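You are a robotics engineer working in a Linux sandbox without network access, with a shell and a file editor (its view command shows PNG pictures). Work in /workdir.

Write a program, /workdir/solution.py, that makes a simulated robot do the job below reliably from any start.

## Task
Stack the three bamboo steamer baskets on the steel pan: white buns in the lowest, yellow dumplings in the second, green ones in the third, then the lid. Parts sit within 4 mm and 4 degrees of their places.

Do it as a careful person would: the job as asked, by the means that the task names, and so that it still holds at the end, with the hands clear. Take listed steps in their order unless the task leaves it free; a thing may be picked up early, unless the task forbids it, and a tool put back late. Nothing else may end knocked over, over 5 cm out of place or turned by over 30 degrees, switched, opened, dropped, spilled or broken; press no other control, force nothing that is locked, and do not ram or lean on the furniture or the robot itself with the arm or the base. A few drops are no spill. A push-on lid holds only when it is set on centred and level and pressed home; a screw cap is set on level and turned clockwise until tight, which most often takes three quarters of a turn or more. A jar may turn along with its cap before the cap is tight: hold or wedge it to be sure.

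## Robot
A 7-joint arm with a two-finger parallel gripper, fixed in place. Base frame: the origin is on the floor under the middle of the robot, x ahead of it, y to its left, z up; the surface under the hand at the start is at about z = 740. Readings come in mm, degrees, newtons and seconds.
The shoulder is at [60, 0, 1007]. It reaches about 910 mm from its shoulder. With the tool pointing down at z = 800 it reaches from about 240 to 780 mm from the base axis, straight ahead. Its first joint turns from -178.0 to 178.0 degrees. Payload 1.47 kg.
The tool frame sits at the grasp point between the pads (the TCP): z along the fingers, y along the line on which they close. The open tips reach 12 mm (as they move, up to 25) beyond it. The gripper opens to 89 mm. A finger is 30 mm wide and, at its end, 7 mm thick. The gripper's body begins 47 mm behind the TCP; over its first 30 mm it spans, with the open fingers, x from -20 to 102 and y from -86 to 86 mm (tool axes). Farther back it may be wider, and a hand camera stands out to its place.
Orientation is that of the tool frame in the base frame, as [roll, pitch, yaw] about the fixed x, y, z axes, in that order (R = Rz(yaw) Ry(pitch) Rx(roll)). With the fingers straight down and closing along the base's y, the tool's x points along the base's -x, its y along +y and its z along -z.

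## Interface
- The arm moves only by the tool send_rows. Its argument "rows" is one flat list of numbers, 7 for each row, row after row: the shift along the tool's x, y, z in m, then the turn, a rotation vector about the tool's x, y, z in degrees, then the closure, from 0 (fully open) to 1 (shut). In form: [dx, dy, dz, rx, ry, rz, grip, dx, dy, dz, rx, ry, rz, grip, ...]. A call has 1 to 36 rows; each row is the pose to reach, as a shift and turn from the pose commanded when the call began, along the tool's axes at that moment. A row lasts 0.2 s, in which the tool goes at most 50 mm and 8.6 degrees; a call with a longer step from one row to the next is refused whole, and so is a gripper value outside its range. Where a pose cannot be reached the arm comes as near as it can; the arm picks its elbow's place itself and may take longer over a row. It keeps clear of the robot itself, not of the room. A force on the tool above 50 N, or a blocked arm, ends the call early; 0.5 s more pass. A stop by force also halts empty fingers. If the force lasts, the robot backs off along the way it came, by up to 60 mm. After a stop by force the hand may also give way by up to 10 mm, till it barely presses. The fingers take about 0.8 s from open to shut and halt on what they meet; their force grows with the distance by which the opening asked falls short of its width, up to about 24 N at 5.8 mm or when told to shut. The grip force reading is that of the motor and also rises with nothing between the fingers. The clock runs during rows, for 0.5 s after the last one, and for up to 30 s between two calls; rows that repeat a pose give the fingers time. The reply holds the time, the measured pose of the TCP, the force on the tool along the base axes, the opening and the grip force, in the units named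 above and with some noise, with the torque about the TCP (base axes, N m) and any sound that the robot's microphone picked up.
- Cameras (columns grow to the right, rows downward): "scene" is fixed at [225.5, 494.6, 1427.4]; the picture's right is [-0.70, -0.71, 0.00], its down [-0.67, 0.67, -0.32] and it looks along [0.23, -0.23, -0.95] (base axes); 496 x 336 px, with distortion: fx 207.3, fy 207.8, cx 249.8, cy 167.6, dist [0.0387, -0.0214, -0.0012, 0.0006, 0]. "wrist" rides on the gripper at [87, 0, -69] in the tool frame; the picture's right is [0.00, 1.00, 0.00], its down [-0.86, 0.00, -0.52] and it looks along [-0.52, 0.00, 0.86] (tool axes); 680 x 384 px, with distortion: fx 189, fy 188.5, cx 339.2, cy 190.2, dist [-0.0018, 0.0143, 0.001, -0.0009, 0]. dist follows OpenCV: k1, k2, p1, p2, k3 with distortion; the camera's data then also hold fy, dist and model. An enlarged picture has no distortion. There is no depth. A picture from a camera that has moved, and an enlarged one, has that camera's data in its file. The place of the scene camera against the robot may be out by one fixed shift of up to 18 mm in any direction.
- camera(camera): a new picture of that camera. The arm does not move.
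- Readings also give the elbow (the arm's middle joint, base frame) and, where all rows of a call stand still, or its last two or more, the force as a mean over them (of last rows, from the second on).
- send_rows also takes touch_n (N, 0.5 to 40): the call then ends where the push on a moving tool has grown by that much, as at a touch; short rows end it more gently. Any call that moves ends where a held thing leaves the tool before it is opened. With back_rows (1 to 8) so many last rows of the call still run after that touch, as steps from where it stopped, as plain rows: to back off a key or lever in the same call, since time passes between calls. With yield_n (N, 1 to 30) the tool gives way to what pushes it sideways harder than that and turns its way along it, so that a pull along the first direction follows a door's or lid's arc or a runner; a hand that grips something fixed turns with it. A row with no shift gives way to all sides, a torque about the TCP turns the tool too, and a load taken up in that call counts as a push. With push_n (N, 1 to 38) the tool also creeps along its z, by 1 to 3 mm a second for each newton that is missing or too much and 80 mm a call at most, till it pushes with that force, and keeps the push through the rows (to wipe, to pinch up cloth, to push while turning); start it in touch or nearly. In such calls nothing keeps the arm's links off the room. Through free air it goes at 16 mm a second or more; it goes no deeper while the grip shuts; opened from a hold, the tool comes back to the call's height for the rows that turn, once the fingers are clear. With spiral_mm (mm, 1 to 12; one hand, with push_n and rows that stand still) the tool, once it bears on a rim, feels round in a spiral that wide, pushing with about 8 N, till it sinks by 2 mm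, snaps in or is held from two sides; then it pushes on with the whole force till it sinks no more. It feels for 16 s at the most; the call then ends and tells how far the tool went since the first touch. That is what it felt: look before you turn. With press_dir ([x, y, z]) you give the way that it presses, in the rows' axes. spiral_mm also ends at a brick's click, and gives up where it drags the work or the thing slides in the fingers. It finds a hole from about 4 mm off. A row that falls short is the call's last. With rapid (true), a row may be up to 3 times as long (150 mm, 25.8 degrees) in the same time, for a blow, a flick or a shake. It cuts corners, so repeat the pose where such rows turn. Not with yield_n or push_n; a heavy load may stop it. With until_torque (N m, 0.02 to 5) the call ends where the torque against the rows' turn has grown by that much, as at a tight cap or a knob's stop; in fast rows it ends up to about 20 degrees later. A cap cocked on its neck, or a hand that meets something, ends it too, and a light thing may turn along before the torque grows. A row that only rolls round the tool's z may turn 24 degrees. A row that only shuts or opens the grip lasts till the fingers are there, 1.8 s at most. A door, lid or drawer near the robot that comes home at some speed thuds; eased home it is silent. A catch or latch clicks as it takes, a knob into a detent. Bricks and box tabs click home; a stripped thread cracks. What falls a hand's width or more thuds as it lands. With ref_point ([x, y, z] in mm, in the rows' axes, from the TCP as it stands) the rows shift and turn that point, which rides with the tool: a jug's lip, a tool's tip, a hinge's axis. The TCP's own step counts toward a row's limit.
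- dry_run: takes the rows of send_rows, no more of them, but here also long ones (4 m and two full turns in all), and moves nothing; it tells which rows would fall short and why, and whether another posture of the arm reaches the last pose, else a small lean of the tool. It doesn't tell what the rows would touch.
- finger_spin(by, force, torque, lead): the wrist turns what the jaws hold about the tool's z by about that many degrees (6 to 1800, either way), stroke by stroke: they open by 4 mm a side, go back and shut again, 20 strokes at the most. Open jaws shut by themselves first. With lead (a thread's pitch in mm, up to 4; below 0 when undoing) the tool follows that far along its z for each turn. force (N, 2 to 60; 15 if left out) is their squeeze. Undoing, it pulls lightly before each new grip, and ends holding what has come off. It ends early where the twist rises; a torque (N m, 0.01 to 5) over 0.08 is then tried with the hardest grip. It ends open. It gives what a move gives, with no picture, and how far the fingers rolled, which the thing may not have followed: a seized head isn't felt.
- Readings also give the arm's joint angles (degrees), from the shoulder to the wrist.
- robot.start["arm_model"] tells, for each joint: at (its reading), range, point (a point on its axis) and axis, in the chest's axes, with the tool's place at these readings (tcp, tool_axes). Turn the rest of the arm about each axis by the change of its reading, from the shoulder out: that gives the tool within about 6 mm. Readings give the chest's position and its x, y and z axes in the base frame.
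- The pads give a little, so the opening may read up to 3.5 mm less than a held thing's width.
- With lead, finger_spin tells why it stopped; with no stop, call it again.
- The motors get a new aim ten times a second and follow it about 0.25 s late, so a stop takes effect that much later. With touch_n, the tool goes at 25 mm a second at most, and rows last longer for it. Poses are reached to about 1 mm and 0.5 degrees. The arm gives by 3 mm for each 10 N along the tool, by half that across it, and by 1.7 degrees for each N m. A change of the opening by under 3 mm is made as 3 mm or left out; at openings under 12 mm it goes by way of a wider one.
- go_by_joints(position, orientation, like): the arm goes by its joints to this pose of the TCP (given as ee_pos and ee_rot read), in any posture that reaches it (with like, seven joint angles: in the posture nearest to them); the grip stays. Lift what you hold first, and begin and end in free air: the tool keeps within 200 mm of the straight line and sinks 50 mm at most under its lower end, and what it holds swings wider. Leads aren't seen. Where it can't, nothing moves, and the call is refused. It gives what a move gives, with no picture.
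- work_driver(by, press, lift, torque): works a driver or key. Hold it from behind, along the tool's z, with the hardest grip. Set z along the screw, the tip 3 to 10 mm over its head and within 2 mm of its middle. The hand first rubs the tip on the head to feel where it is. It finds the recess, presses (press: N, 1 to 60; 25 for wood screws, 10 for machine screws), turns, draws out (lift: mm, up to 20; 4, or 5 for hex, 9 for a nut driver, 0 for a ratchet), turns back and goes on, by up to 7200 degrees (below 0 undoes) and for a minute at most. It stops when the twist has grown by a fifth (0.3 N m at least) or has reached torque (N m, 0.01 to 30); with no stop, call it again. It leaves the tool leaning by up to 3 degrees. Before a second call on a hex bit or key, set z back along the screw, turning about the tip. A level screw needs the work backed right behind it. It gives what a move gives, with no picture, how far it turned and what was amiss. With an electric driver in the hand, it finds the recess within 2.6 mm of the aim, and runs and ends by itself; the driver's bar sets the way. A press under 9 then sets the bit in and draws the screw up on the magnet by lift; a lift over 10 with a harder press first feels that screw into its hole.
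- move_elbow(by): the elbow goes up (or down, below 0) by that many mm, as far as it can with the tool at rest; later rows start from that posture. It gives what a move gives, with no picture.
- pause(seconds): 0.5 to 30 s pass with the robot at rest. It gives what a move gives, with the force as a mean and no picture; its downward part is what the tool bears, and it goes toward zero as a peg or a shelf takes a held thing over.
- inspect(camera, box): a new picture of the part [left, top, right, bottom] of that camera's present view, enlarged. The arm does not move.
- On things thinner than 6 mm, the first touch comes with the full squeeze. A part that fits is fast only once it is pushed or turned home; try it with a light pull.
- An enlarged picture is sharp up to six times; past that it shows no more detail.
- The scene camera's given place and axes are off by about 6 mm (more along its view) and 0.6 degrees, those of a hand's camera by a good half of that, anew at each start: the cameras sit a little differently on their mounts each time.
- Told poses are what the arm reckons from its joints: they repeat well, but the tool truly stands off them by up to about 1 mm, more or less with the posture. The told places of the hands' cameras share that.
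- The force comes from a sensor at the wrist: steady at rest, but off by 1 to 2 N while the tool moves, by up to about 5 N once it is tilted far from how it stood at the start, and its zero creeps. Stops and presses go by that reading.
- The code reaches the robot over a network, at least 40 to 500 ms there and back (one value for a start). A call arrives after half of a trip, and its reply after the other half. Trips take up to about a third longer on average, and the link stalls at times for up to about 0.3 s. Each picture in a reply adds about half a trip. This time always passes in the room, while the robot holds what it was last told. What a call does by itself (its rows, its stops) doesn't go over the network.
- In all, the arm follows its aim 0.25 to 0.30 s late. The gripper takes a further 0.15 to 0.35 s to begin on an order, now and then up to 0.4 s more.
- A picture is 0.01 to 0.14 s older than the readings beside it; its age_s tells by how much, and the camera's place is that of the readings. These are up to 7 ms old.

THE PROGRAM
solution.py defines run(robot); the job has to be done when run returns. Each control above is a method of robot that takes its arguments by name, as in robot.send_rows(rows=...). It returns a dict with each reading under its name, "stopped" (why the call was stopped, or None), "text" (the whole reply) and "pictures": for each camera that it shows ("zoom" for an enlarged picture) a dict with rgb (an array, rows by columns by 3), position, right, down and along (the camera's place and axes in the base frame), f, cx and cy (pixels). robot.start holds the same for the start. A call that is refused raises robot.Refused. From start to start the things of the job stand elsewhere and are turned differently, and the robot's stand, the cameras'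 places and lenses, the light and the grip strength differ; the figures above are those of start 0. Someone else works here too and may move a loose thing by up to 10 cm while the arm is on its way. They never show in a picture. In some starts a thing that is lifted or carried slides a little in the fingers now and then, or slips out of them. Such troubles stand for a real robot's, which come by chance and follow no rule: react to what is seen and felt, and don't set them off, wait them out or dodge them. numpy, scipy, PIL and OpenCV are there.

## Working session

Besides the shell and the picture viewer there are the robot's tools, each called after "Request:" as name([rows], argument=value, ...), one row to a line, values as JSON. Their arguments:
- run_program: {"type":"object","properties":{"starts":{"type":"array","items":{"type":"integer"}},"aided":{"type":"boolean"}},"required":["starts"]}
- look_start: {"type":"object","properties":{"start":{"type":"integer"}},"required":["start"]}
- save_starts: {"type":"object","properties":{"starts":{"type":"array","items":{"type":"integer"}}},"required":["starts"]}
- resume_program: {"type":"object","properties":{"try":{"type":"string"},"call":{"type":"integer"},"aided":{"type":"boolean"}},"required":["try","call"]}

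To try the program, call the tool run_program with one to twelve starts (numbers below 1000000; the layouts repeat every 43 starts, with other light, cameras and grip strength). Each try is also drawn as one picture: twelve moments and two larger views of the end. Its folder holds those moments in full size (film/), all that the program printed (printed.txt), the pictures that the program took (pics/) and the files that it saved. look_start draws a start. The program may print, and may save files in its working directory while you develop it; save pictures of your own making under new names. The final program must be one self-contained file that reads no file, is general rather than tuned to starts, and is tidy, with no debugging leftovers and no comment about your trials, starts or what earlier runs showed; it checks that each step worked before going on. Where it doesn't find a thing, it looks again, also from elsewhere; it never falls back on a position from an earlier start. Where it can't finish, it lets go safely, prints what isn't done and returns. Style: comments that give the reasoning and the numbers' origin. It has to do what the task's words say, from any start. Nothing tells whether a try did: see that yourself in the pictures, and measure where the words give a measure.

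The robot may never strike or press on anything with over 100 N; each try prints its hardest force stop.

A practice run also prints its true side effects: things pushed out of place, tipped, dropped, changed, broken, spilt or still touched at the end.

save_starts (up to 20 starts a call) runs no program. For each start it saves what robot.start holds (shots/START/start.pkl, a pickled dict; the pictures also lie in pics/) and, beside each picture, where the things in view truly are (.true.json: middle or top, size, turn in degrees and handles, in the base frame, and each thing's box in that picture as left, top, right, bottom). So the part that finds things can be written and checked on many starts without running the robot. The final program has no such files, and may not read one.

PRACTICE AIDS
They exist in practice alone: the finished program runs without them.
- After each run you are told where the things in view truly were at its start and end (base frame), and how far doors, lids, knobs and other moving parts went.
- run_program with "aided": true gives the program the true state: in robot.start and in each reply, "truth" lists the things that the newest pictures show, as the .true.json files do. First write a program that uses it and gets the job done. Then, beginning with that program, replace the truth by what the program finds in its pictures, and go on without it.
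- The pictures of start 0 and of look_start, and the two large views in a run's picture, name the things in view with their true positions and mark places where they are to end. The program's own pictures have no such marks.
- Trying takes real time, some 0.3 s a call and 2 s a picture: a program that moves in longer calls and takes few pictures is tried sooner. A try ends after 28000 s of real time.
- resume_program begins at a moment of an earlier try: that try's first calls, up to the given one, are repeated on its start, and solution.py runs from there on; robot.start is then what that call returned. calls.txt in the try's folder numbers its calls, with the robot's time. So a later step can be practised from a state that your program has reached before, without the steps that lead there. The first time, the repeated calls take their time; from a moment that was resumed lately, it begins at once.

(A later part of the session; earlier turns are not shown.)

```bash
cd /workdir && cat src/a_base.py src/d_plan.py
```

```text
"""Build the dim sum steamer: pan, basket, buns, basket, yellow dumplings, basket, green dumplings, lid.

Everything is found with the wrist camera, which is first calibrated on the spot. Each thing is
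looked at again right before it is gripped and after it is set down, and is gripped anew if it
does not sit as the leaflet draws it. Lengths are in mm and angles in degrees.

A pose is a 4x4 matrix with z up. A thing's origin is the middle of its foot. The hand's origin
is the TCP, with x towards the wrist camera and y along the line on which the fingers close.
"""
from contextlib import suppress
from dataclasses import dataclass

import cv2
import numpy as np
from scipy.ndimage import gaussian_filter1d
from scipy.optimize import least_squares
from scipy.spatial import ConvexHull
from scipy.spatial.transform import Rotation


class Trouble(Exception):
    """The job cannot be finished."""


    """A step did not work out: look again and repeat it."""


# ---------------------------------------------------------------- geometry

def pose(x=0.0, y=0.0, z=0.0, yaw=0.0, lean=0.0, roll=0.0):
    """Poses from numbers or arrays. A positive lean raises the +x side, a positive roll the +y side."""
    x, y, z, yaw, lean, roll = np.broadcast_arrays(x, y, z, yaw, lean, roll)
    angles = np.stack([yaw, -lean, roll], -1).reshape(-1, 3)
    out = np.zeros(x.shape + (4, 4))
    out[..., :3, :3] = Rotation.from_euler("ZYX", angles, degrees=True).as_matrix().reshape(x.shape + (3, 3))
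    out[..., 3] = np.stack([x, y, z, np.ones(x.shape)], -1)
    return out


def numbers(at):
    """x, y, z, yaw, lean and roll of one pose."""
    yaw, pitch, roll = Rotation.from_matrix(at[:3, :3]).as_euler("ZYX", degrees=True)
    return np.array([*at[:3, 3], yaw, -pitch, roll])


def moved(at, points):
    """Points of a pose's own frame in the base frame (for many poses: one set for each)."""
    return points @ np.swapaxes(at[..., :3, :3], -1, -2) + at[..., None, :3, 3]


def raised(at, by):
    return pose(z=by) @ at


def heading_of(vector):
    return np.degrees(np.arctan2(vector[..., 1], vector[..., 0]))


def yaw_of(at):
    return heading_of(at[..., :3, 0])


def tilt_of(at):
    return np.degrees(np.arccos(np.clip(at[..., 2, 2], -1, 1)))


def apart(a, b):
    """Level distance between two poses."""
    return np.linalg.norm(a[..., :2, 3] - b[..., :2, 3], axis=-1)


def wrap(angle, period=360):
    return (angle + period / 2) % period - period / 2


def unit(angle):
    """Level unit vectors at these headings."""
    a = np.radians(angle)
    return np.stack([np.cos(a), np.sin(a), np.zeros_like(a)], -1)


def every(*choices):
    """All combinations of the choices, as one flat array for each."""
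    return [grid.ravel() for grid in np.meshgrid(*choices, indexing="ij")]


# ---------------------------------------------------------------- the things

@dataclass(frozen=True, eq=False)
class Kind:
    name: str
    count: int
    radius: float
    height: float
    solids: tuple        # upright shapes that bound it; see `solid`
    period: float = 0    # the turn after which it looks the same; 0 if it is round
    rings: tuple = ()    # (radius, height) of the circular edges that show from above
    width: float = 0     # between the pads, not squeezed
    hold: float = 0      # the opening asked for to hold it
    squeeze: float = 0   # the least force (N) with which food is safely held
    slack: tuple = ()    # how much wider the fingers may open to pass over it, the roomiest first
    tips: float = 0      # the fingertips' height over its foot when it is gripped
    places: tuple = (0,)  # headings of its places on the stack, from the pan's x axis
    spread: float = 0    # their distance from the stack's axis


def solid(radius, top, a=0j, b=0j, hollow=-99):
    """All that is lower than `top` and between `hollow` and `radius` from the line a-b (x + iy)."""
    return a, b, hollow, radius, top


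# Sizes are measured on the things. The places are read off the leaflet's drawings: the pan's handles
# lie along its y axis, and so do the baskets' slats. Food is held with under 1 N, far from the 7 N that dent it.
# A green dumpling is widest at its foot and has to be gripped there. A yellow one is gripped high, so
# that the thick part of the fingers passes over its neighbours.
PAN = Kind("pan", 1, 79, 54, (solid(79, 54), solid(13, 42, -12 + 95j, 12 + 95j), solid(13, 42, -12 - 95j, 12 - 95j)),
           180, ((78.4, 54), (64.9, 54), (62.8, 52)))
BASKET = Kind("basket", 3, 69, 57, (solid(69.5, 57, hollow=62.7),),
              180, ((69.3, 57), (64.2, 57), (62.6, 55)), width=8, slack=(22,), tips=29)
LID = Kind("lid", 1, 69, 53, (solid(69.5, 30), solid(13, 53)),
           180, ((69.2, 24), (64.2, 24)), width=26, slack=(20,), tips=33)
BUN = Kind("white bun", 3, 22, 31, (solid(22.3, 18), solid(18, 25), solid(10, 31)),
           width=44, hold=42.1, squeeze=0.6, slack=(10, 5), tips=2.5, places=(-90, 30, 150), spread=32)
YELLOW = Kind("yellow dumpling", 4, 16.5, 32, (solid(16.5, 27), solid(8, 32)), 0, ((13, 27), (3.4, 31.3)),
              width=33, hold=31.7, squeeze=0.4, slack=(10, 5), tips=11, places=(-67.5, 22.5, 112.5, 202.5), spread=32)
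GREEN = Kind("green dumpling", 3, 26, 28, (solid(14, 14, -5, 5), solid(9, 14, -17, 17), solid(6, 28, -15, 15)), 360,
             width=28, hold=26.9, squeeze=0.25, slack=(10, 4), tips=2.3, places=(-90, 30, 150), spread=33.5)
CORNERS = (98 + 143j, -98 + 143j, -98 - 143j, 98 - 143j)
TRAY = Kind("tray", 1, 176, 12, tuple(solid(2, 12, CORNERS[i - 1], CORNERS[i]) for i in range(4)), 180)
FOODS = (BUN, YELLOW, GREEN)

COUNTER = 740            # the counter's height, as the job gives it
NEST = 8                 # a basket's or the lid's foot sinks this far into what is under it
STACK_HEIGHT = 246       # from the counter to the top of the lid's knob
BASKET_FLOOR = 11        # top of the slats over the foot
WALL_MIDDLE = 65.3       # radius at which flat pads meet a basket's wall
LID_TOP = 28             # top of the lid's weave over its foot
BUN_WAIST = 9            # height at which a bun is widest
DOT_HEIGHT = 31.3        # middle of the red dot on a yellow dumpling
TRAY_HALF = (100, 145)   # half the tray's width and length
TRAY_FLOOR = 4


@dataclass(eq=False)
class Thing:
    kind: Kind
    at: np.ndarray

    def middle(self):
        return moved(self.at, np.array([[0, 0, self.kind.height / 2]]))[0]

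    def toppled(self):
        return self.kind in FOODS and tilt_of(self.at) > 15

    def solids(self):
        if self.toppled():
            # A band along the inside of its outline from above.
            body, ways = moved(self.at, BODIES[self.kind]), unit(np.arange(0, 360, 20))
            corners = (body[(body @ ways.T).argmax(0)] - 6 * ways) @ (1, 1j, 0)
            return np.array([solid(6, body[:, 2].max(), a, b) for a, b in zip(corners, np.roll(corners, 1))], complex)
        rows = np.array(self.kind.solids, complex)
        rows[:, :2] = rows[:, :2] * np.exp(1j * np.radians(yaw_of(self.at))) + complex(*self.at[:2, 3])
        rows[:, 4] += self.at[2, 3] + self.kind.radius * np.sin(np.radians(tilt_of(self.at)))
        return rows


def envelope(kind):
    """Points of a round cage that holds a thing: its lower edge first, then its upper edge."""
    ring = unit(np.arange(0, 360, 15)) * kind.radius
    return np.vstack([ring, ring + (0, 0, kind.rings[0][1] if kind is LID else kind.height)])


def distances(points, solids):
    """For each point and each solid: how far beside it and how far over it the point is (below 0 within)."""
    a, b = solids[:, 0], solids[:, 1]
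    hollow, radius, top = solids[:, 2:].real.T
    offset = (points[..., 0] + 1j * points[..., 1])[..., None] - a
    share = np.clip((offset * np.conj(b - a)).real / (np.abs(b - a) ** 2 + 1e-9), 0, 1)
    distance = np.abs(offset - share * (b - a))
    return np.maximum(distance - radius, hollow - distance), points[..., 2, None] - top


def bun_body():
    """Points on a bun, a dome on a flat foot, sized to its outline in pictures."""
    around, rise = every(np.arange(0, 360, 10), np.radians(np.arange(-30, 90, 10)))
    radius = 23 * np.cos(rise) ** np.where(rise > 0, 0.85, 1)
    return unit(around) * radius[:, None] + np.outer(11 + np.where(rise > 0, 18.5, 22) * np.sin(rise), (0, 0, 1))


def yellow_body():
    """Points on a yellow dumpling's wrapper, a cup with a rounded foot."""
    ring = unit(np.arange(0, 360, 10))
    return np.vstack([ring * r + (0, 0, z) for r, z in ((12, 0), (15, 2.5), (16.5, 7), (16.7, 13), (16.5, 28.5))])


def green_body():
    """Points on a green dumpling: long along x, bulging towards -y, with a crest on top."""
    along = np.sin(np.linspace(-np.pi / 2, np.pi / 2, 25))
    full = np.maximum(1 - along ** 2, 0)
    x, middle, half, crest = 25.2 * along, 3.5 - 3.9 * full, 14 * full ** 0.46, 23.7 * full ** 0.41
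    layers = [(side * wide, z) for side in (-1, 1) for wide, z in ((0.85, 0), (1, 5.1), (0.94, 5.1 + 0.24 * crest))]
    return np.vstack([np.c_[x, middle + wide * half, z + 0 * x] for wide, z in layers + [(0, 5.1 + crest)]])


BODIES = {BUN: bun_body(), YELLOW: yellow_body(), GREEN: green_body()}


# ---------------------------------------------------------------- the hand's shape

OPEN = 88.8                          # widest opening; the opening falls linearly with the closure
TOOL = np.diag([1.0, -1, -1, 1])     # turns the hand's frame into the robot's tool frame, and back


def tip_length(gap):
    """How far the fingertips reach under the TCP; they swing on links (measured by touch)."""
    return np.interp(gap, (0, 13, 27, 34, 44, 58, 71, 89), (24.5, 25, 24.8, 24.6, 23.8, 21.6, 18.4, 12.3))


def finger_boxes(gap):
    """Both fingers as boxes (low corner, high corner): the pad, the rib on its back, and the links that spread above."""
    # Half the width, the thickness, and from where to where over the tip (measured by touch).
    parts = ((15, 7, 0, 41), (7.5, 13.5, 8.5, 41),
             (14, 14.5, 41, 45), (14, 18, 45, 50), (15, 24, 50, 55), (15, 32, 55, 70), (15, 42, 70, 85))
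    tip = -tip_length(gap)
    return [((-half, side * gap / 2, tip + low), (half, side * (gap / 2 + thick), tip + high))
            for side in (-1, 1) for half, thick, low, high in parts]


# The gripper's body, the camera, the box opposite the camera and the wrist.
BODY_BOXES = [((-25, -55, 47), (25, 55, 70)), ((25, -22, 47), (105, 22, 70)),
              ((-70, -22, 65), (-25, 22, 70)), ((-50, -55, 100), (50, 55, 160))]
# The underside of the disc that the arm's last joints sweep round the hand; it comes low when the hand leans.
WRIST_POINTS = np.vstack([unit(np.arange(0, 360, 30)) * r + (0, 0, 195) for r in (60, 125)])


def outposts(boxes, step):
    """Points on the boxes' lower faces and up their outer edges, which is where the hand would meet things."""
    points = []
    for low, high in boxes:
        x, y, z = (np.linspace(a, b, int(np.ceil(abs(b - a) / step)) + 1) for a, b in zip(low, high))
        points += [np.column_stack(every(x, y, z[:1])), np.column_stack(every(x[[0, -1]], y[-1:], z[1:-1]))]
    return np.vstack(points)


def hand_points(gap):
    """Points of the slim ends of the fingers, and points of the bulk above them."""
    boxes = finger_boxes(gap)
    slim = [box for box in boxes if box[0][2] + tip_length(gap) < 49]
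    return outposts(slim, 7.5), outposts([box for box in boxes if box not in slim] + BODY_BOXES, 22)




# ---------------------------------------------------------------- planning

@dataclass
class Grip:
    thing: Thing
    cost: float
    approach: np.ndarray    # the hand's pose in the thing's frame before the fingers close
    way: np.ndarray         # the same once they have closed; a round thing's frame is turned to suit
    width: float            # of the thing between the pads
    slack: float            # how much wider the fingers are on the way down
    lift: float             # how far above its place the hand waits


def grips(kind):
    """Ways to hold a thing: the hand's poses in the thing's frame, and a cost for each."""
    up = pose(z=tip_length(kind.hold))
    if kind is BASKET:
        # Anywhere on the wall, with the camera to either side. A lean turns about the middle of the pads.
        around, side, lean = every(np.arange(0, 360, 10), (-90, 90), (-10, 0, 10, 20, 30))
        x, y, _ = WALL_MIDDLE * unit(around).T
        half = (kind.height - kind.tips) / 2
        return pose(x, y, kind.tips + half, around + side, lean) @ raised(up, -half), (lean / 12) ** 2
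    if kind is LID:
        yaw, lean, roll, shift = every(np.arange(0, 360, 15), (0, 7, 14, 21), [0], [0])
    elif kind is GREEN:
        yaw, lean, roll, shift = every((0, 180), (-6, 0, 6), (-4, 0, 4), (-3, 0, 3))
    else:
        yaw, lean, roll, shift = every([0], (-5, 0, 5, 10, 15, 20, 25), [0], (-6, -3, 0, 3, 6, 9))
    # A lean lowers one corner of the fingertips, so the hand stays higher by that much. A roll is made up for only
    # in part, since it also raises one finger, and the food slides off a pad that ends over 4 mm above its foot.
    z = kind.tips + 14 * np.abs(np.sin(np.radians(lean))) + 7 * np.abs(np.sin(np.radians(roll)))
    cost = (lean / (2.5 if kind is GREEN else 12)) ** 2 + (roll / 1.7) ** 2 + (shift / 4.5) ** 2
    if kind is BUN:
        # The pads have to reach some 5 mm past its widest part, or it slips out under them.
        past = (BUN_WAIST - z) * np.cos(np.radians(lean)) + shift * np.sin(np.radians(lean))
        cost += (np.maximum(5.5 - past, 0) / 1.2) ** 2
    return pose(yaw=yaw) @ pose(shift, 0, z, 0, lean, roll) @ up, cost


def settings(kind, places):
    """Poses in which a thing may be let go at these places (in the frame of its seat), and a cost for each."""
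    if kind not in FOODS:
        # One that cannot be turned right in this grip is set on as it comes, and turned in a second grip.
        yaw = np.arange(0, 360, 30)
        return pose(yaw=yaw), 30.0 * (yaw % kind.period != 0)
    # Food may be let go a little tilted, which gains reach or keeps the fingers off the wall. It settles flat.
    if kind is GREEN:
        place, yaw, lean, roll = every(places, [90], (-6, 0, 6), (0, -4, -7, -10))
    else:
        place, yaw, lean, roll = every(places, np.arange(0, 360, 10), (-10, -5, 0, 5), [0])
    x, y, _ = kind.spread * unit(place).T
    z = 0.8 + 0.7 * kind.radius * np.abs(np.sin(np.radians(lean))) + 14 * np.abs(np.sin(np.radians(roll)))
    return pose(x, y, z, place + yaw, lean, roll), (lean / 5) ** 2 + (roll / 7) ** 2


# Toppled food is turned by gripping it at one of these leans and setting it down at another. Beyond them
# the camera would touch the floor, or the forearm come down to the stack.
LEANS = np.array([-35, -30, -20, -10, 0, 10, 20, 30, 40])


def contacts(thing, direction):
    """The two points at which pads that close along a direction meet a piece of food."""
    body = moved(thing.at, np.vstack([BODIES[thing.kind], (0, 0, thing.kind.height)]))
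    across = body @ direction
    ends = [(end, body[np.abs(across - end) < 1].mean(0)) for end in (across.min(), across.max())]
    return np.array([point + direction * (end - point @ direction) for end, point in ends])


def lying_grips(thing):
    """Ways to hold toppled food. For each direction of closing: the hand's poses, the food's width and the costs."""
    kind, at = thing.kind, thing.at
    oversize = np.ptp(BODIES[kind][:, 1]) - kind.width    # the outline in pictures is larger than what the pads feel
    heading = yaw_of(at) + 90 if kind is GREEN else heading_of(at[:3, 2])
    lean, shift, depth = every(LEANS, (-6, 0, 6), (4, 7, 10))
    # A green dumpling is held by its ends, which come to lie close to the floor.
    cost = (shift / 5) ** 2 + ((depth - 4) / 1.5 if kind is GREEN else (depth - 10) / 4) ** 2
    for turn in np.arange(0, 360, 15 if kind is BUN else 90):
        direction = unit(heading + turn + 90)
        one, other = contacts(thing, direction)
        span = (other - one) @ direction
        hands = pose(*(one + other) / 2, heading + turn, lean) @ pose(shift, 0, tip_length(span - oversize) - depth)
        # Where the pads do not meet it opposite each other, it twists out of them.
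        skew = np.degrees(np.arccos(min(span / np.linalg.norm(other - one), 1)))
        # It can be turned only about the line between the pads: how much of its tilt would be left at best?
        left = tilt_of(pose(lean=LEANS)[:, None] @ np.linalg.inv(hands) @ at).min(0)
        yield hands, span - oversize, cost + left / 4 + 12 * (turn % 180 > 0) + (skew / 8) ** 2


class Room:
    """What is known to stand on the counter, and the ways that this leaves open for the hand."""

    def __init__(self, arm):
        self.arm = arm
        self.loose = []     # things that stand by themselves
        self.stack = []     # the pan and the parts that sit well on it, from the bottom up
        self.on_top = []    # what rests on the stack and belongs to the step in hand
        # Walls and the leaflet are not mapped. The hand keeps within the outline of the robot's own place,
        # its own at the start and all things seen, and so stays off them.
        self.free = np.vstack([arm.shoulder + 200 * unit(np.arange(0, 360, 30)), moved(arm.measured, hand_points(OPEN)[1])])
        self.widen(self.free)

    def widen(self, points):
        hull = ConvexHull(np.vstack([self.free, points])[:, :2])
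        self.free, self.borders = np.vstack([self.free, points])[hull.vertices], hull.equations

    def outside(self, points):
        return np.maximum((points[..., :2] @ self.borders[:, :2].T + self.borders[:, 2]).max(-1), 0)

    def of(self, kind):
        return [thing for thing in self.loose if thing.kind is kind]

    def add(self, thing):
        """Whatever was on the map in its place is this same thing, or has gone."""
        def group(kind):
            return kind in FOODS, kind is TRAY
        within = 20 if thing.kind in FOODS else np.inf if thing.kind is TRAY else 100
        self.loose = [other for other in self.loose
                      if group(other.kind) != group(thing.kind)
                      or np.linalg.norm(other.middle() - thing.middle()) > within] + [thing]
        corners = np.array([(c.real, c.imag, 0) for c in CORNERS])
        self.widen(moved(thing.at, corners if thing.kind is TRAY else envelope(thing.kind)))

    def forget(self, thing):
        self.loose, self.on_top = ([other for other in things if other is not thing]
                                   for things in (self.loose, self.on_top))

    def on_tray(self, at):
        return any((np.abs((np.linalg.inv(tray.at) @ at)[:2, 3]) < TRAY_HALF).all() for tray in self.of(TRAY))

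    def may_hold_food(self, point):
        """Whether a piece that fell between the tray and the stack could lie here; it rolls by less than 100 mm."""
        pan, here = self.stack[0].at, pose(*point)
        ends = [complex(*thing.at[:2, 3]) for thing in self.stack[:1] + self.of(TRAY)]
        beside, _ = distances(point, np.array([solid(TRAY.radius + 60, 0, ends[0], ends[-1])], complex))
        return (beside[0] < 0 and self.outside(point) < 100 and apart(here, pan) > PAN.radius
                and apart(here, pose(*self.arm.shoulder)) > 330)

    def holder(self, at):
        """The basket or lid in or on which food at this place lies, if any."""
        return next((thing for thing in self.stack[::-1] + self.loose
                     if thing.kind in (BASKET, LID) and apart(thing.at, at) < WALL_MIDDLE), None)

    def floor(self, at):
        """The height at which food at this place rests."""
        holder = self.holder(at)
        if holder:
            return holder.at[2, 3] + (BASKET_FLOOR if holder.kind is BASKET else LID_TOP)
        return COUNTER + TRAY_FLOOR * self.on_tray(at)

    def open_spots(self, near):
        """Level poses on the counter or tray round a point, and a cost that rises within 40 mm of anything."""
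        spots = pose(*every(*(np.arange(-400, 401, 20) + near[:2, None])))
        feet = spots[:, None, :3, 3]
        cost = (np.maximum(40 - self.clearance(feet, None), 0) / 3 + self.outside(feet[:, 0])
                + 100 * np.array([self.holder(spot) is not None for spot in spots]) + apart(spots, pose(*near)) / 100)
        return spots @ pose(z=[self.floor(spot) for spot in spots], yaw=self.arm.heading(spots)), cost

    def solids(self, points, without=None, margin=30):
        """The solids that come near these points."""
        rows = np.vstack([np.array([solid(0, 0)], complex)] +
                         [thing.solids() for thing in self.loose + self.stack + self.on_top if thing is not without])
        points = points.reshape(-1, 3)
        near = (np.maximum(*distances(points[::len(points) // 1500 + 1], rows)) < margin).any(0)
        near[0] = True
        return rows[near]

    def clearance(self, points, without):
        solids = self.solids(points, without)
        return np.concatenate([np.maximum(*distances(part, solids)).min((1, 2))
                               for part in np.array_split(points, len(points) // 200 + 1)])

    def awkwardness(self, hands, gap, via=(), without=None):
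        """A cost for each hand pose, endless where the arm cannot take it or the poses `via` that lead to it."""
        cost = 0.5 * (self.arm.twist(hands) / 150) ** 2
        for at in (hands, *via):
            cost += 0.5 * (np.maximum(self.arm.stretch(at) - 600, 0) / 40) ** 2
            cost[(self.arm.out_of_reach(at) > 0) | (np.abs(self.arm.twist(at)) > Arm.TWIST_LIMIT)] = np.inf
        possible = np.isfinite(cost)
        if possible.any():
            slim, bulk = (moved(hands[possible], points) for points in hand_points(gap))
            # The fingers should have 6 mm of room and need 1; the bulk of the hand should have 14.
            room = self.clearance(slim, without)
            cost[possible] += ((np.maximum(6 - room, 0) / 2) ** 2 + 25 * np.maximum(1 - room, 0)
                               + (np.maximum(14 - self.clearance(bulk, without), 0) / 5) ** 2
                               + (self.outside(bulk).max(1) / 15) ** 2)
        return cost

    def blocked(self, grip):
        """Whether the fingers would not quite fit in beside the thing."""
        slim = moved(grip.thing.at @ grip.approach, hand_points(grip.width + grip.slack)[0])
        return not grip.cost < 150 or self.clearance(slim[None], grip.thing)[0] < 0

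    def leaning_costs(self, hands, gap, floor, without=None):
        """`awkwardness` for hands that lean so far that they could touch the floor, or the wrist the stack."""
        slim, bulk = (moved(hands, points) for points in hand_points(gap))
        top, axis = self.stack[-1], complex(*self.stack[-1].at[:2, 3])
        tower = np.array([solid(top.kind.radius, top.at[2, 3] + top.kind.height, axis, axis)], complex)
        wrist = np.maximum(*distances(moved(hands, WRIST_POINTS), tower)).min((1, 2))
        barred = ((slim[..., 2].min(1) < floor + 1.5) | (bulk[..., 2].min(1) < floor + 8)
                  | (self.clearance(bulk, without) < 2) | (wrist < 15))
        return np.where(barred, np.inf, self.awkwardness(hands, gap, [raised(hands, 60)], without))

    def route(self, goal, cargo):
        """Three legs to a pose: straight up, across over everything, straight down.

        `cargo` holds the points of what is carried, in the hand's frame.
        """
        arm = self.arm
        slim, bulk = hand_points(max(arm.gap, arm.asked_gap))
        points = np.vstack([slim[::3], bulk, cargo])
        line = arm.line(goal, cargo.mean(0) if len(cargo) else np.zeros(3))
        inward = -unit(arm.heading(pose(*line.T))) * np.sin(np.linspace(0, np.pi, len(line)))[:, None] ** 0.7
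        options = []
        for bow in (0, 40, 80, 160, -60):
            path = line.copy()
            path[:, :3] += bow * inward
            swept = moved(pose(*path.T), points)
            beside, over = distances(swept, self.solids(swept * (1, 1, 0)))
            # 12 mm over all that is within 20, and over anything loose that may have been moved into the way.
            lift = np.maximum(np.where(beside < 20, 12 - over, 0).max((1, 2)), COUNTER + 69 - swept[..., 2].min(1))
            gone = np.r_[0, np.cumsum(np.linalg.norm(np.diff(swept[..., :2], axis=0), axis=2).max(1))]
            # Heights change no steeper than 1 to 1, so the cargo stays low as long as it can.
            path[:, 2] = (path[:, 2] + np.maximum(lift, 0) - np.abs(gone - gone[:, None])).max(1)
            outside = self.outside(swept).max(1)
            options.append((arm.out_of_reach(pose(*path.T)).max() + outside.max() - outside[[0, -1]].max()
                            + abs(bow) / 20, path))
        path = min(options, key=lambda option: option[0])[1]
        return np.array([line[0], path[0]]), path, np.array([path[-1], line[-1]])
```

```bash
cd /workdir && sed -n 1,310p src/e_job.py
```

```text
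# ---------------------------------------------------------------- the job

class Job:
    SPARE_TRIES = 10     # for each step, on top of one for each thing
    HOVER = 18           # between the fingertips or the held thing and what they are about to go down on
    CLOSE, HIGH = 190, 320   # the camera's height over what it looks at

    def __init__(self, robot):
        self.robot, self.arm = robot, Arm(robot)
        self.eyes, self.room = Eyes(robot, self.arm), Room(self.arm)
        self.held = None    # the thing in the hand, with its pose in the hand's frame
        self.origin = None  # the hand's pose where that thing was gripped
        self.width = 0      # its width between the pads
        self.dismissed = []  # points at which a patch turned out not to be food
        self.tried = []     # the hand's poses in all grips of this step, so that one which failed is not repeated
        self.deeper = 0.0   # how much lower than usual the fingers go, once something of this step has slipped
        self.overlook = None  # the hand's pose from which the stack is judged
        self.height_error = 0.0  # how much too high the stack shows from there
        self.steps = [kind for food in FOODS for kind in (BASKET, food)] + [LID]

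    def build(self):
        self.survey()
        while self.steps:
            self.do_step(self.steps[0])
            self.steps.pop(0)

    # ------------------------------------------------ getting about and looking

    def travel(self, goal):
        cargo = moved(self.held.at, envelope(self.held.kind)) if self.held else np.zeros((0, 3))
        self.arm.follow(self.room.route(goal, cargo), 25 if self.held else 35)
        if self.arm.distance_to(goal) > 5:
            raise Again("the hand did not get there")

    def vantage(self, point, height):
        """A pose with the camera over a point, or as near to that as there is reach and room."""
        heading = self.arm.heading(pose(*point))
        turn, lean, back, higher = every(np.arange(-90, 91, 30), (14, 24), (0, 30, 60, 120, 200), (0, 60, 120))
        hands = pose(yaw=heading + turn, lean=lean)
        hands[:, :3, 3] = (point + np.outer(height + higher, (0, 0, 1)) - np.outer(back, unit(heading))
                           - hands[:, :3, :3] @ self.eyes.mount[:3, 3])
        cost = (self.room.awkwardness(hands, OPEN) + (back / 20) ** 2 + (higher / 40) ** 2 + lean / 20
                + np.abs(self.arm.twist(hands) - self.arm.twist(self.arm.at)) / 300)
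        if not np.isfinite(cost.min()):
            raise Again("that spot cannot be looked at")
        return hands[cost.argmin()]

    def look_from(self, hand):
        self.arm.asked_gap = OPEN
        if self.arm.flipped():
            with suppress(Again):
                self.travel(self.arm.home)
            self.arm.go_home()
        self.travel(hand)

    def look_down(self, point, height):
        self.look_from(self.vantage(point, height))

    def view(self, point=None, half=0, past_stack=True):
        """A view in which the held thing and, if the look goes past it, the stack count as hidden parts."""
        view = self.eyes.view(point, half)
        if self.held:
            view.hide(moved(self.arm.measured @ self.held.at, envelope(self.held.kind)))
        for part in self.room.stack[1:] if past_stack else ():
            view.hide(moved(part.at, envelope(part.kind)))
        return view

    def notice(self, view, kind, point, half):
        """Put the loose things of a kind that show round a point on the map, and give them."""
        room, seen = self.room, []
        for at in find(view, kind, (*point[:2], COUNTER + TRAY_FLOOR * (kind in FOODS)), half):
            if any(apart(at, part.at) < 60 for part in room.stack):
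                continue
            if kind in FOODS and not room.on_tray(at):
                # Off the tray the test is stricter: a floor tile beyond the counter's edge can pass for a bun.
                at = refind(view, kind, raised(at, room.floor(at) - at[2, 3]), 0.92)
            elif kind not in FOODS and view.grain(at[:3, 3]) > 1 and all(apart(at, t.at) > 12 for t in room.of(kind)):
                # From afar one round thing is easily taken for another, so a new one is checked enlarged.
                at = refind(self.view(at[:3, 3] + (0, 0, kind.height), 110), kind, at, 0.72)
            if at is not None:
                seen.append(Thing(kind, at))
                room.add(seen[-1])
        # With more on the map than there can be, those that failed to show have been moved.
        missed = [thing for thing in room.of(kind) if thing not in seen and apart(thing.at, pose(*point)) < half]
        for thing in missed[:max(len(room.of(kind)) - self.left(kind), 0)]:
            room.loose.remove(thing)
        return seen

    def left(self, kind):
        """How many things of a kind are not on the stack."""
        if kind in FOODS and kind not in self.steps:
            return 0
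        return kind.count - sum(thing.kind is kind for thing in self.room.stack + self.room.on_top)

    def notice_food(self, point):
        """From above a point: put the tray and the food round it on the map."""
        view = self.view(point, 200)
        tray = find_tray(view, (*point[:2], COUNTER), 260)
        if tray is not None:
            self.room.add(Thing(TRAY, tray))
        room, kind = self.room, self.steps[0]
        seen = [thing for food in FOODS if self.left(food) for thing in self.notice(view, food, point, 190)]
        # A piece that is needed now and is missing may have fallen over.
        for spot in patches(view, kind, (*point[:2], COUNTER), 190) if kind in FOODS else ():
            known = [thing.middle() for thing in room.loose if thing.kind in FOODS] + self.dismissed
            if (len(room.of(kind)) < self.left(kind) and room.may_hold_food(spot)
                    and all(np.linalg.norm((spot - other)[:2]) > 18 for other in known)):
                thing = self.examine(kind, spot)
                if thing:
                    room.add(thing)
                    seen.append(thing)
                else:
                    self.dismissed.append(spot)
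        return seen

    def examine(self, kind, point):
        """Look from four sides at what may be a piece of food in any attitude. Gives the piece, or None."""
        holder, floor = self.room.holder(pose(*point)), self.room.floor(pose(*point))
        point, views = np.r_[point[:2], floor + kind.height / 2], []
        for side in self.arm.heading(pose(*point)) + np.arange(45, 360, 90):
            with suppress(Again):
                self.look_down(point + 65 * unit(side), 165)
                views.append(self.view(point, 55, past_stack=holder not in self.room.stack))
        if holder and holder.kind is BASKET:
            radius, height = BASKET.rings[-1]
            for view in views:
                view.clear *= view.cover(moved(holder.at, radius * unit(np.arange(0, 360, 10)) + (0, 0, height)))
        at = find_any_way_up(views, kind, point) if len(views) > 1 else None
        if at is None:
            return None
        thing = Thing(kind, at)
        if not thing.toppled():
            thing.at = pose(*thing.middle()[:2], floor if at[2, 3] < floor + 5 else at[2, 3], yaw_of(at))
        return thing

    def scan(self, point, for_food):
        """Map all that shows from high over a point of the counter."""
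        self.look_down(point, self.HIGH)
        view = self.view()
        tray = find_tray(view, point, 500)
        if tray is not None:
            self.room.add(Thing(TRAY, tray))
        for kind in (PAN, LID, BASKET):
            if self.left(kind):
                self.notice(view, kind, point, 450)
        if for_food:
            self.notice_food(point)

    def spots(self, near):
        """Points all over the known part of the counter, from this one outwards; first along the way to the stack."""
        stack = self.room.stack[0].at[:3, 3] if self.room.stack else near
        x, y = every(np.arange(-900, 901, 50), np.arange(-900, 901, 50))
        grid, visited = np.column_stack([x + self.arm.shoulder[0], y + self.arm.shoulder[1], COUNTER + 0 * x]), []
        distance = np.hypot(x, y)
        while True:
            options = grid[(self.room.outside(grid) == 0) & (distance > 330)]
            for spot in visited:
                options = options[np.linalg.norm(options - spot, axis=1) > 180]
            if not len(options):
                return
            visited.append(options[(np.linalg.norm(options[:, :2] - near[:2], axis=1)
                                    + 0.8 * np.linalg.norm(options[:, :2] - stack[:2], axis=1)).argmin()])
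            yield visited[-1]

    def search(self, kind, near, least=1):
        """Look from one spot after another until so many things of a kind are on the map."""
        for spot in self.spots(near):
            if len(self.room.of(kind)) >= least:
                return
            try:
                self.scan(spot, kind in FOODS)
            except Again as why:
                print(f"Looking for a {kind.name}: {why}")
        if not self.room.of(kind):
            raise Trouble(f"no {kind.name} is to be seen")

    def fetch(self, kind):
        """A loose thing of this kind, freshly seen. A toppled one goes first, then the farthest: it has least choice."""
        def urgency(thing):
            return thing.toppled(), apart(thing.at, pose(*self.arm.shoulder))
        near = self.middle_of(TRAY) if kind in FOODS else self.middle_of(BASKET, LID)
        for _ in range(6):
            self.search(kind, near)
            thing = max(self.room.of(kind), key=urgency)
            if thing.toppled():
                return thing
            near = thing.at[:3, 3]
            if kind in FOODS:
                point = self.room.of(TRAY)[0].at[:3, 3] if self.room.on_tray(thing.at) else near
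                self.look_down(point, self.HIGH)
                seen = [other for other in self.notice_food(point) if other.kind is kind]
                if seen:
                    return max(seen, key=urgency)
            else:
                point = near + (0, 0, kind.rings[0][1])
                self.look_down(point, self.CLOSE)
                view = self.view(point, 125)
                for found in self.notice(view, kind, point, 25):
                    found.at = with_heading(view, kind, found.at)
                    return found
            self.room.forget(thing)
            self.scan(np.r_[near[:2], COUNTER], kind in FOODS)
        raise Trouble(f"no {kind.name} shows clearly")

    # ------------------------------------------------ getting ready

    def survey(self):
        """Find everything, beginning where the scene camera shows the blue tray."""
        picture = self.robot.start["pictures"]["scene"]
        plan = Plan(View(picture, camera_pose(picture), colour_cast(picture)), np.r_[self.arm.shoulder[:2], COUNTER], 900, 4)
        patches = plan.blobs(is_blue(plan.colours), 15e3, 80e3)
        point = max(patches, key=len).mean(0) if patches else np.r_[self.arm.at[:2, 3], COUNTER]
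        self.room.widen(point + 100 * unit(np.arange(0, 360, 30)))
        self.scan(point, True)
        self.search(YELLOW, point, 3)
        # Large things are known by their size, which needs a calibrated camera; the hand's true height refines it.
        self.calibrate()
        for kind in (PAN, LID, BASKET):
            self.search(kind, self.middle_of(PAN, LID, BASKET), kind.count)
        self.feel_counter()
        self.calibrate()
        self.scan(self.middle_of(PAN, LID, BASKET), False)
        self.stand_on(self.fetch(PAN))

    def middle_of(self, *kinds):
        things = [thing for thing in self.room.loose if thing.kind in kinds] or self.room.loose
        return np.r_[np.mean([thing.at[:2, 3] for thing in things], 0), COUNTER]

    def feel_counter(self):
        """The told height can be 3 mm off, which is more than the fingertips have to spare. One light touch tells."""
        room, arm = self.room, self.arm
        spots, cost = room.open_spots(self.middle_of(PAN, TRAY))
        hands = raised(spots, tip_length(GREEN.hold))
        cost += room.awkwardness(hands, GREEN.hold) + 100 * (spots[:, 2, 3] > COUNTER)
        arm.asked_gap = GREEN.hold
        for _ in range(4):
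            hand = hands[cost.argmin()]
            self.travel(raised(hand, 62))
            short = arm.feel_down(hand, 6)
            touched = arm.reply["stopped"]
            arm.rise(62)
            if touched and abs(short) < 5:
                arm.sag += short
                arm.note(arm.reply)
                return
            cost += 100 * (apart(hands, hand) < 80)
        print("The counter's height is uncertain.")

    def calibrate(self):
        """The camera sits up to 12 mm off its told place. The yellow dumplings' red dots serve as marks to find that."""
        for _ in range(3):
            dots = np.array([thing.at[:3, 3] for thing in self.room.of(YELLOW)]) + (0, 0, DOT_HEIGHT)
            middle = dots.mean(0)
            heading, distance = self.arm.heading(pose(*middle)), apart(pose(*middle), pose(*self.arm.shoulder))
            x, y, _ = self.arm.shoulder + unit(heading) * min(distance, 620)
            sightings = []
            for twist, lean, height in ((-120, 0, 150), (0, 0, 150), (120, 0, 150), (0, 0, 250), (0, 30, 170)):
                self.travel(pose(x, y, COUNTER + height, heading + twist, lean))
                view = self.view(middle, np.linalg.norm(dots - middle, axis=1).max() + 30)
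                plan = Plan(view, middle, 160, 0.5)
                found = np.array([blob.mean(0) for blob in plan.blobs(is_dot(plan.colours), 15, 110)]).reshape(-1, 3)
                # The dots stand over 60 mm apart.
                which, match = np.nonzero(np.linalg.norm(dots[:, None] - found, axis=2) < 28)
                sightings.append((self.arm.measured, view.picture, which, view.project(found[match])))
            if all(len(which) for _, _, which, _ in sightings[:3]) and self.eyes.calibrate(sightings, dots) < 0.7:
                return
            self.scan(np.r_[middle[:2], COUNTER], True)
            self.search(YELLOW, middle)
        print("The camera's calibration is uncertain.")

    def stand_on(self, pan):
        """Make the pan the foot of the stack. The leaflet draws it with its -y handle towards the cook."""
        if (np.linalg.inv(pan.at) @ pose(*self.arm.shoulder))[1, 3] > 0:
            pan.at = pan.at @ pose(yaw=180)
        self.room.loose.remove(pan)
        self.room.stack = [pan]
        self.choose_overlook()

    # ------------------------------------------------ the stack

    def choose_overlook(self):
        """The arm stands up to 1 mm off, depending on its posture. So all levels are judged from one and the same."""
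        self.overlook = self.vantage(self.room.stack[0].at[:3, 3] + (0, 0, STACK_HEIGHT), 140)

    def seat(self, kind):
        """The frame in which a thing's places on the stack are given."""
        pan, top = self.room.stack[0], self.room.stack[-1]
        # Up to 1 mm of the play in each joint is used to keep the stack on the pan's axis.
        xy = top.at[:2, 3] + (pan.at - top.at)[:2, 3] / max(apart(pan.at, top.at), 1)
        return pose(*xy, top.at[2, 3] + (BASKET_FLOOR if kind in FOODS else top.kind.height - NEST), yaw_of(pan.at))

    def rim(self):
        top = self.room.stack[-1]
        return top.at[:3, 3] + (0, 0, top.kind.height)

    def stack_offset(self, view):
        """How far the stack's top shows from where it is on the map, or None if it is not about there."""
        top = self.room.stack[-1]
        at = refind(view, top.kind, top.at)
        return None if at is None or apart(at, top.at) > 6 else (at - top.at)[:3, 3]

    def shift_stack(self, by):
        for thing in self.room.stack + self.room.on_top:
            thing.at = pose(*by) @ thing.at

    def recover_stack(self):
        """Find the stack again after it has been moved."""
        top = self.room.stack[-1]
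```

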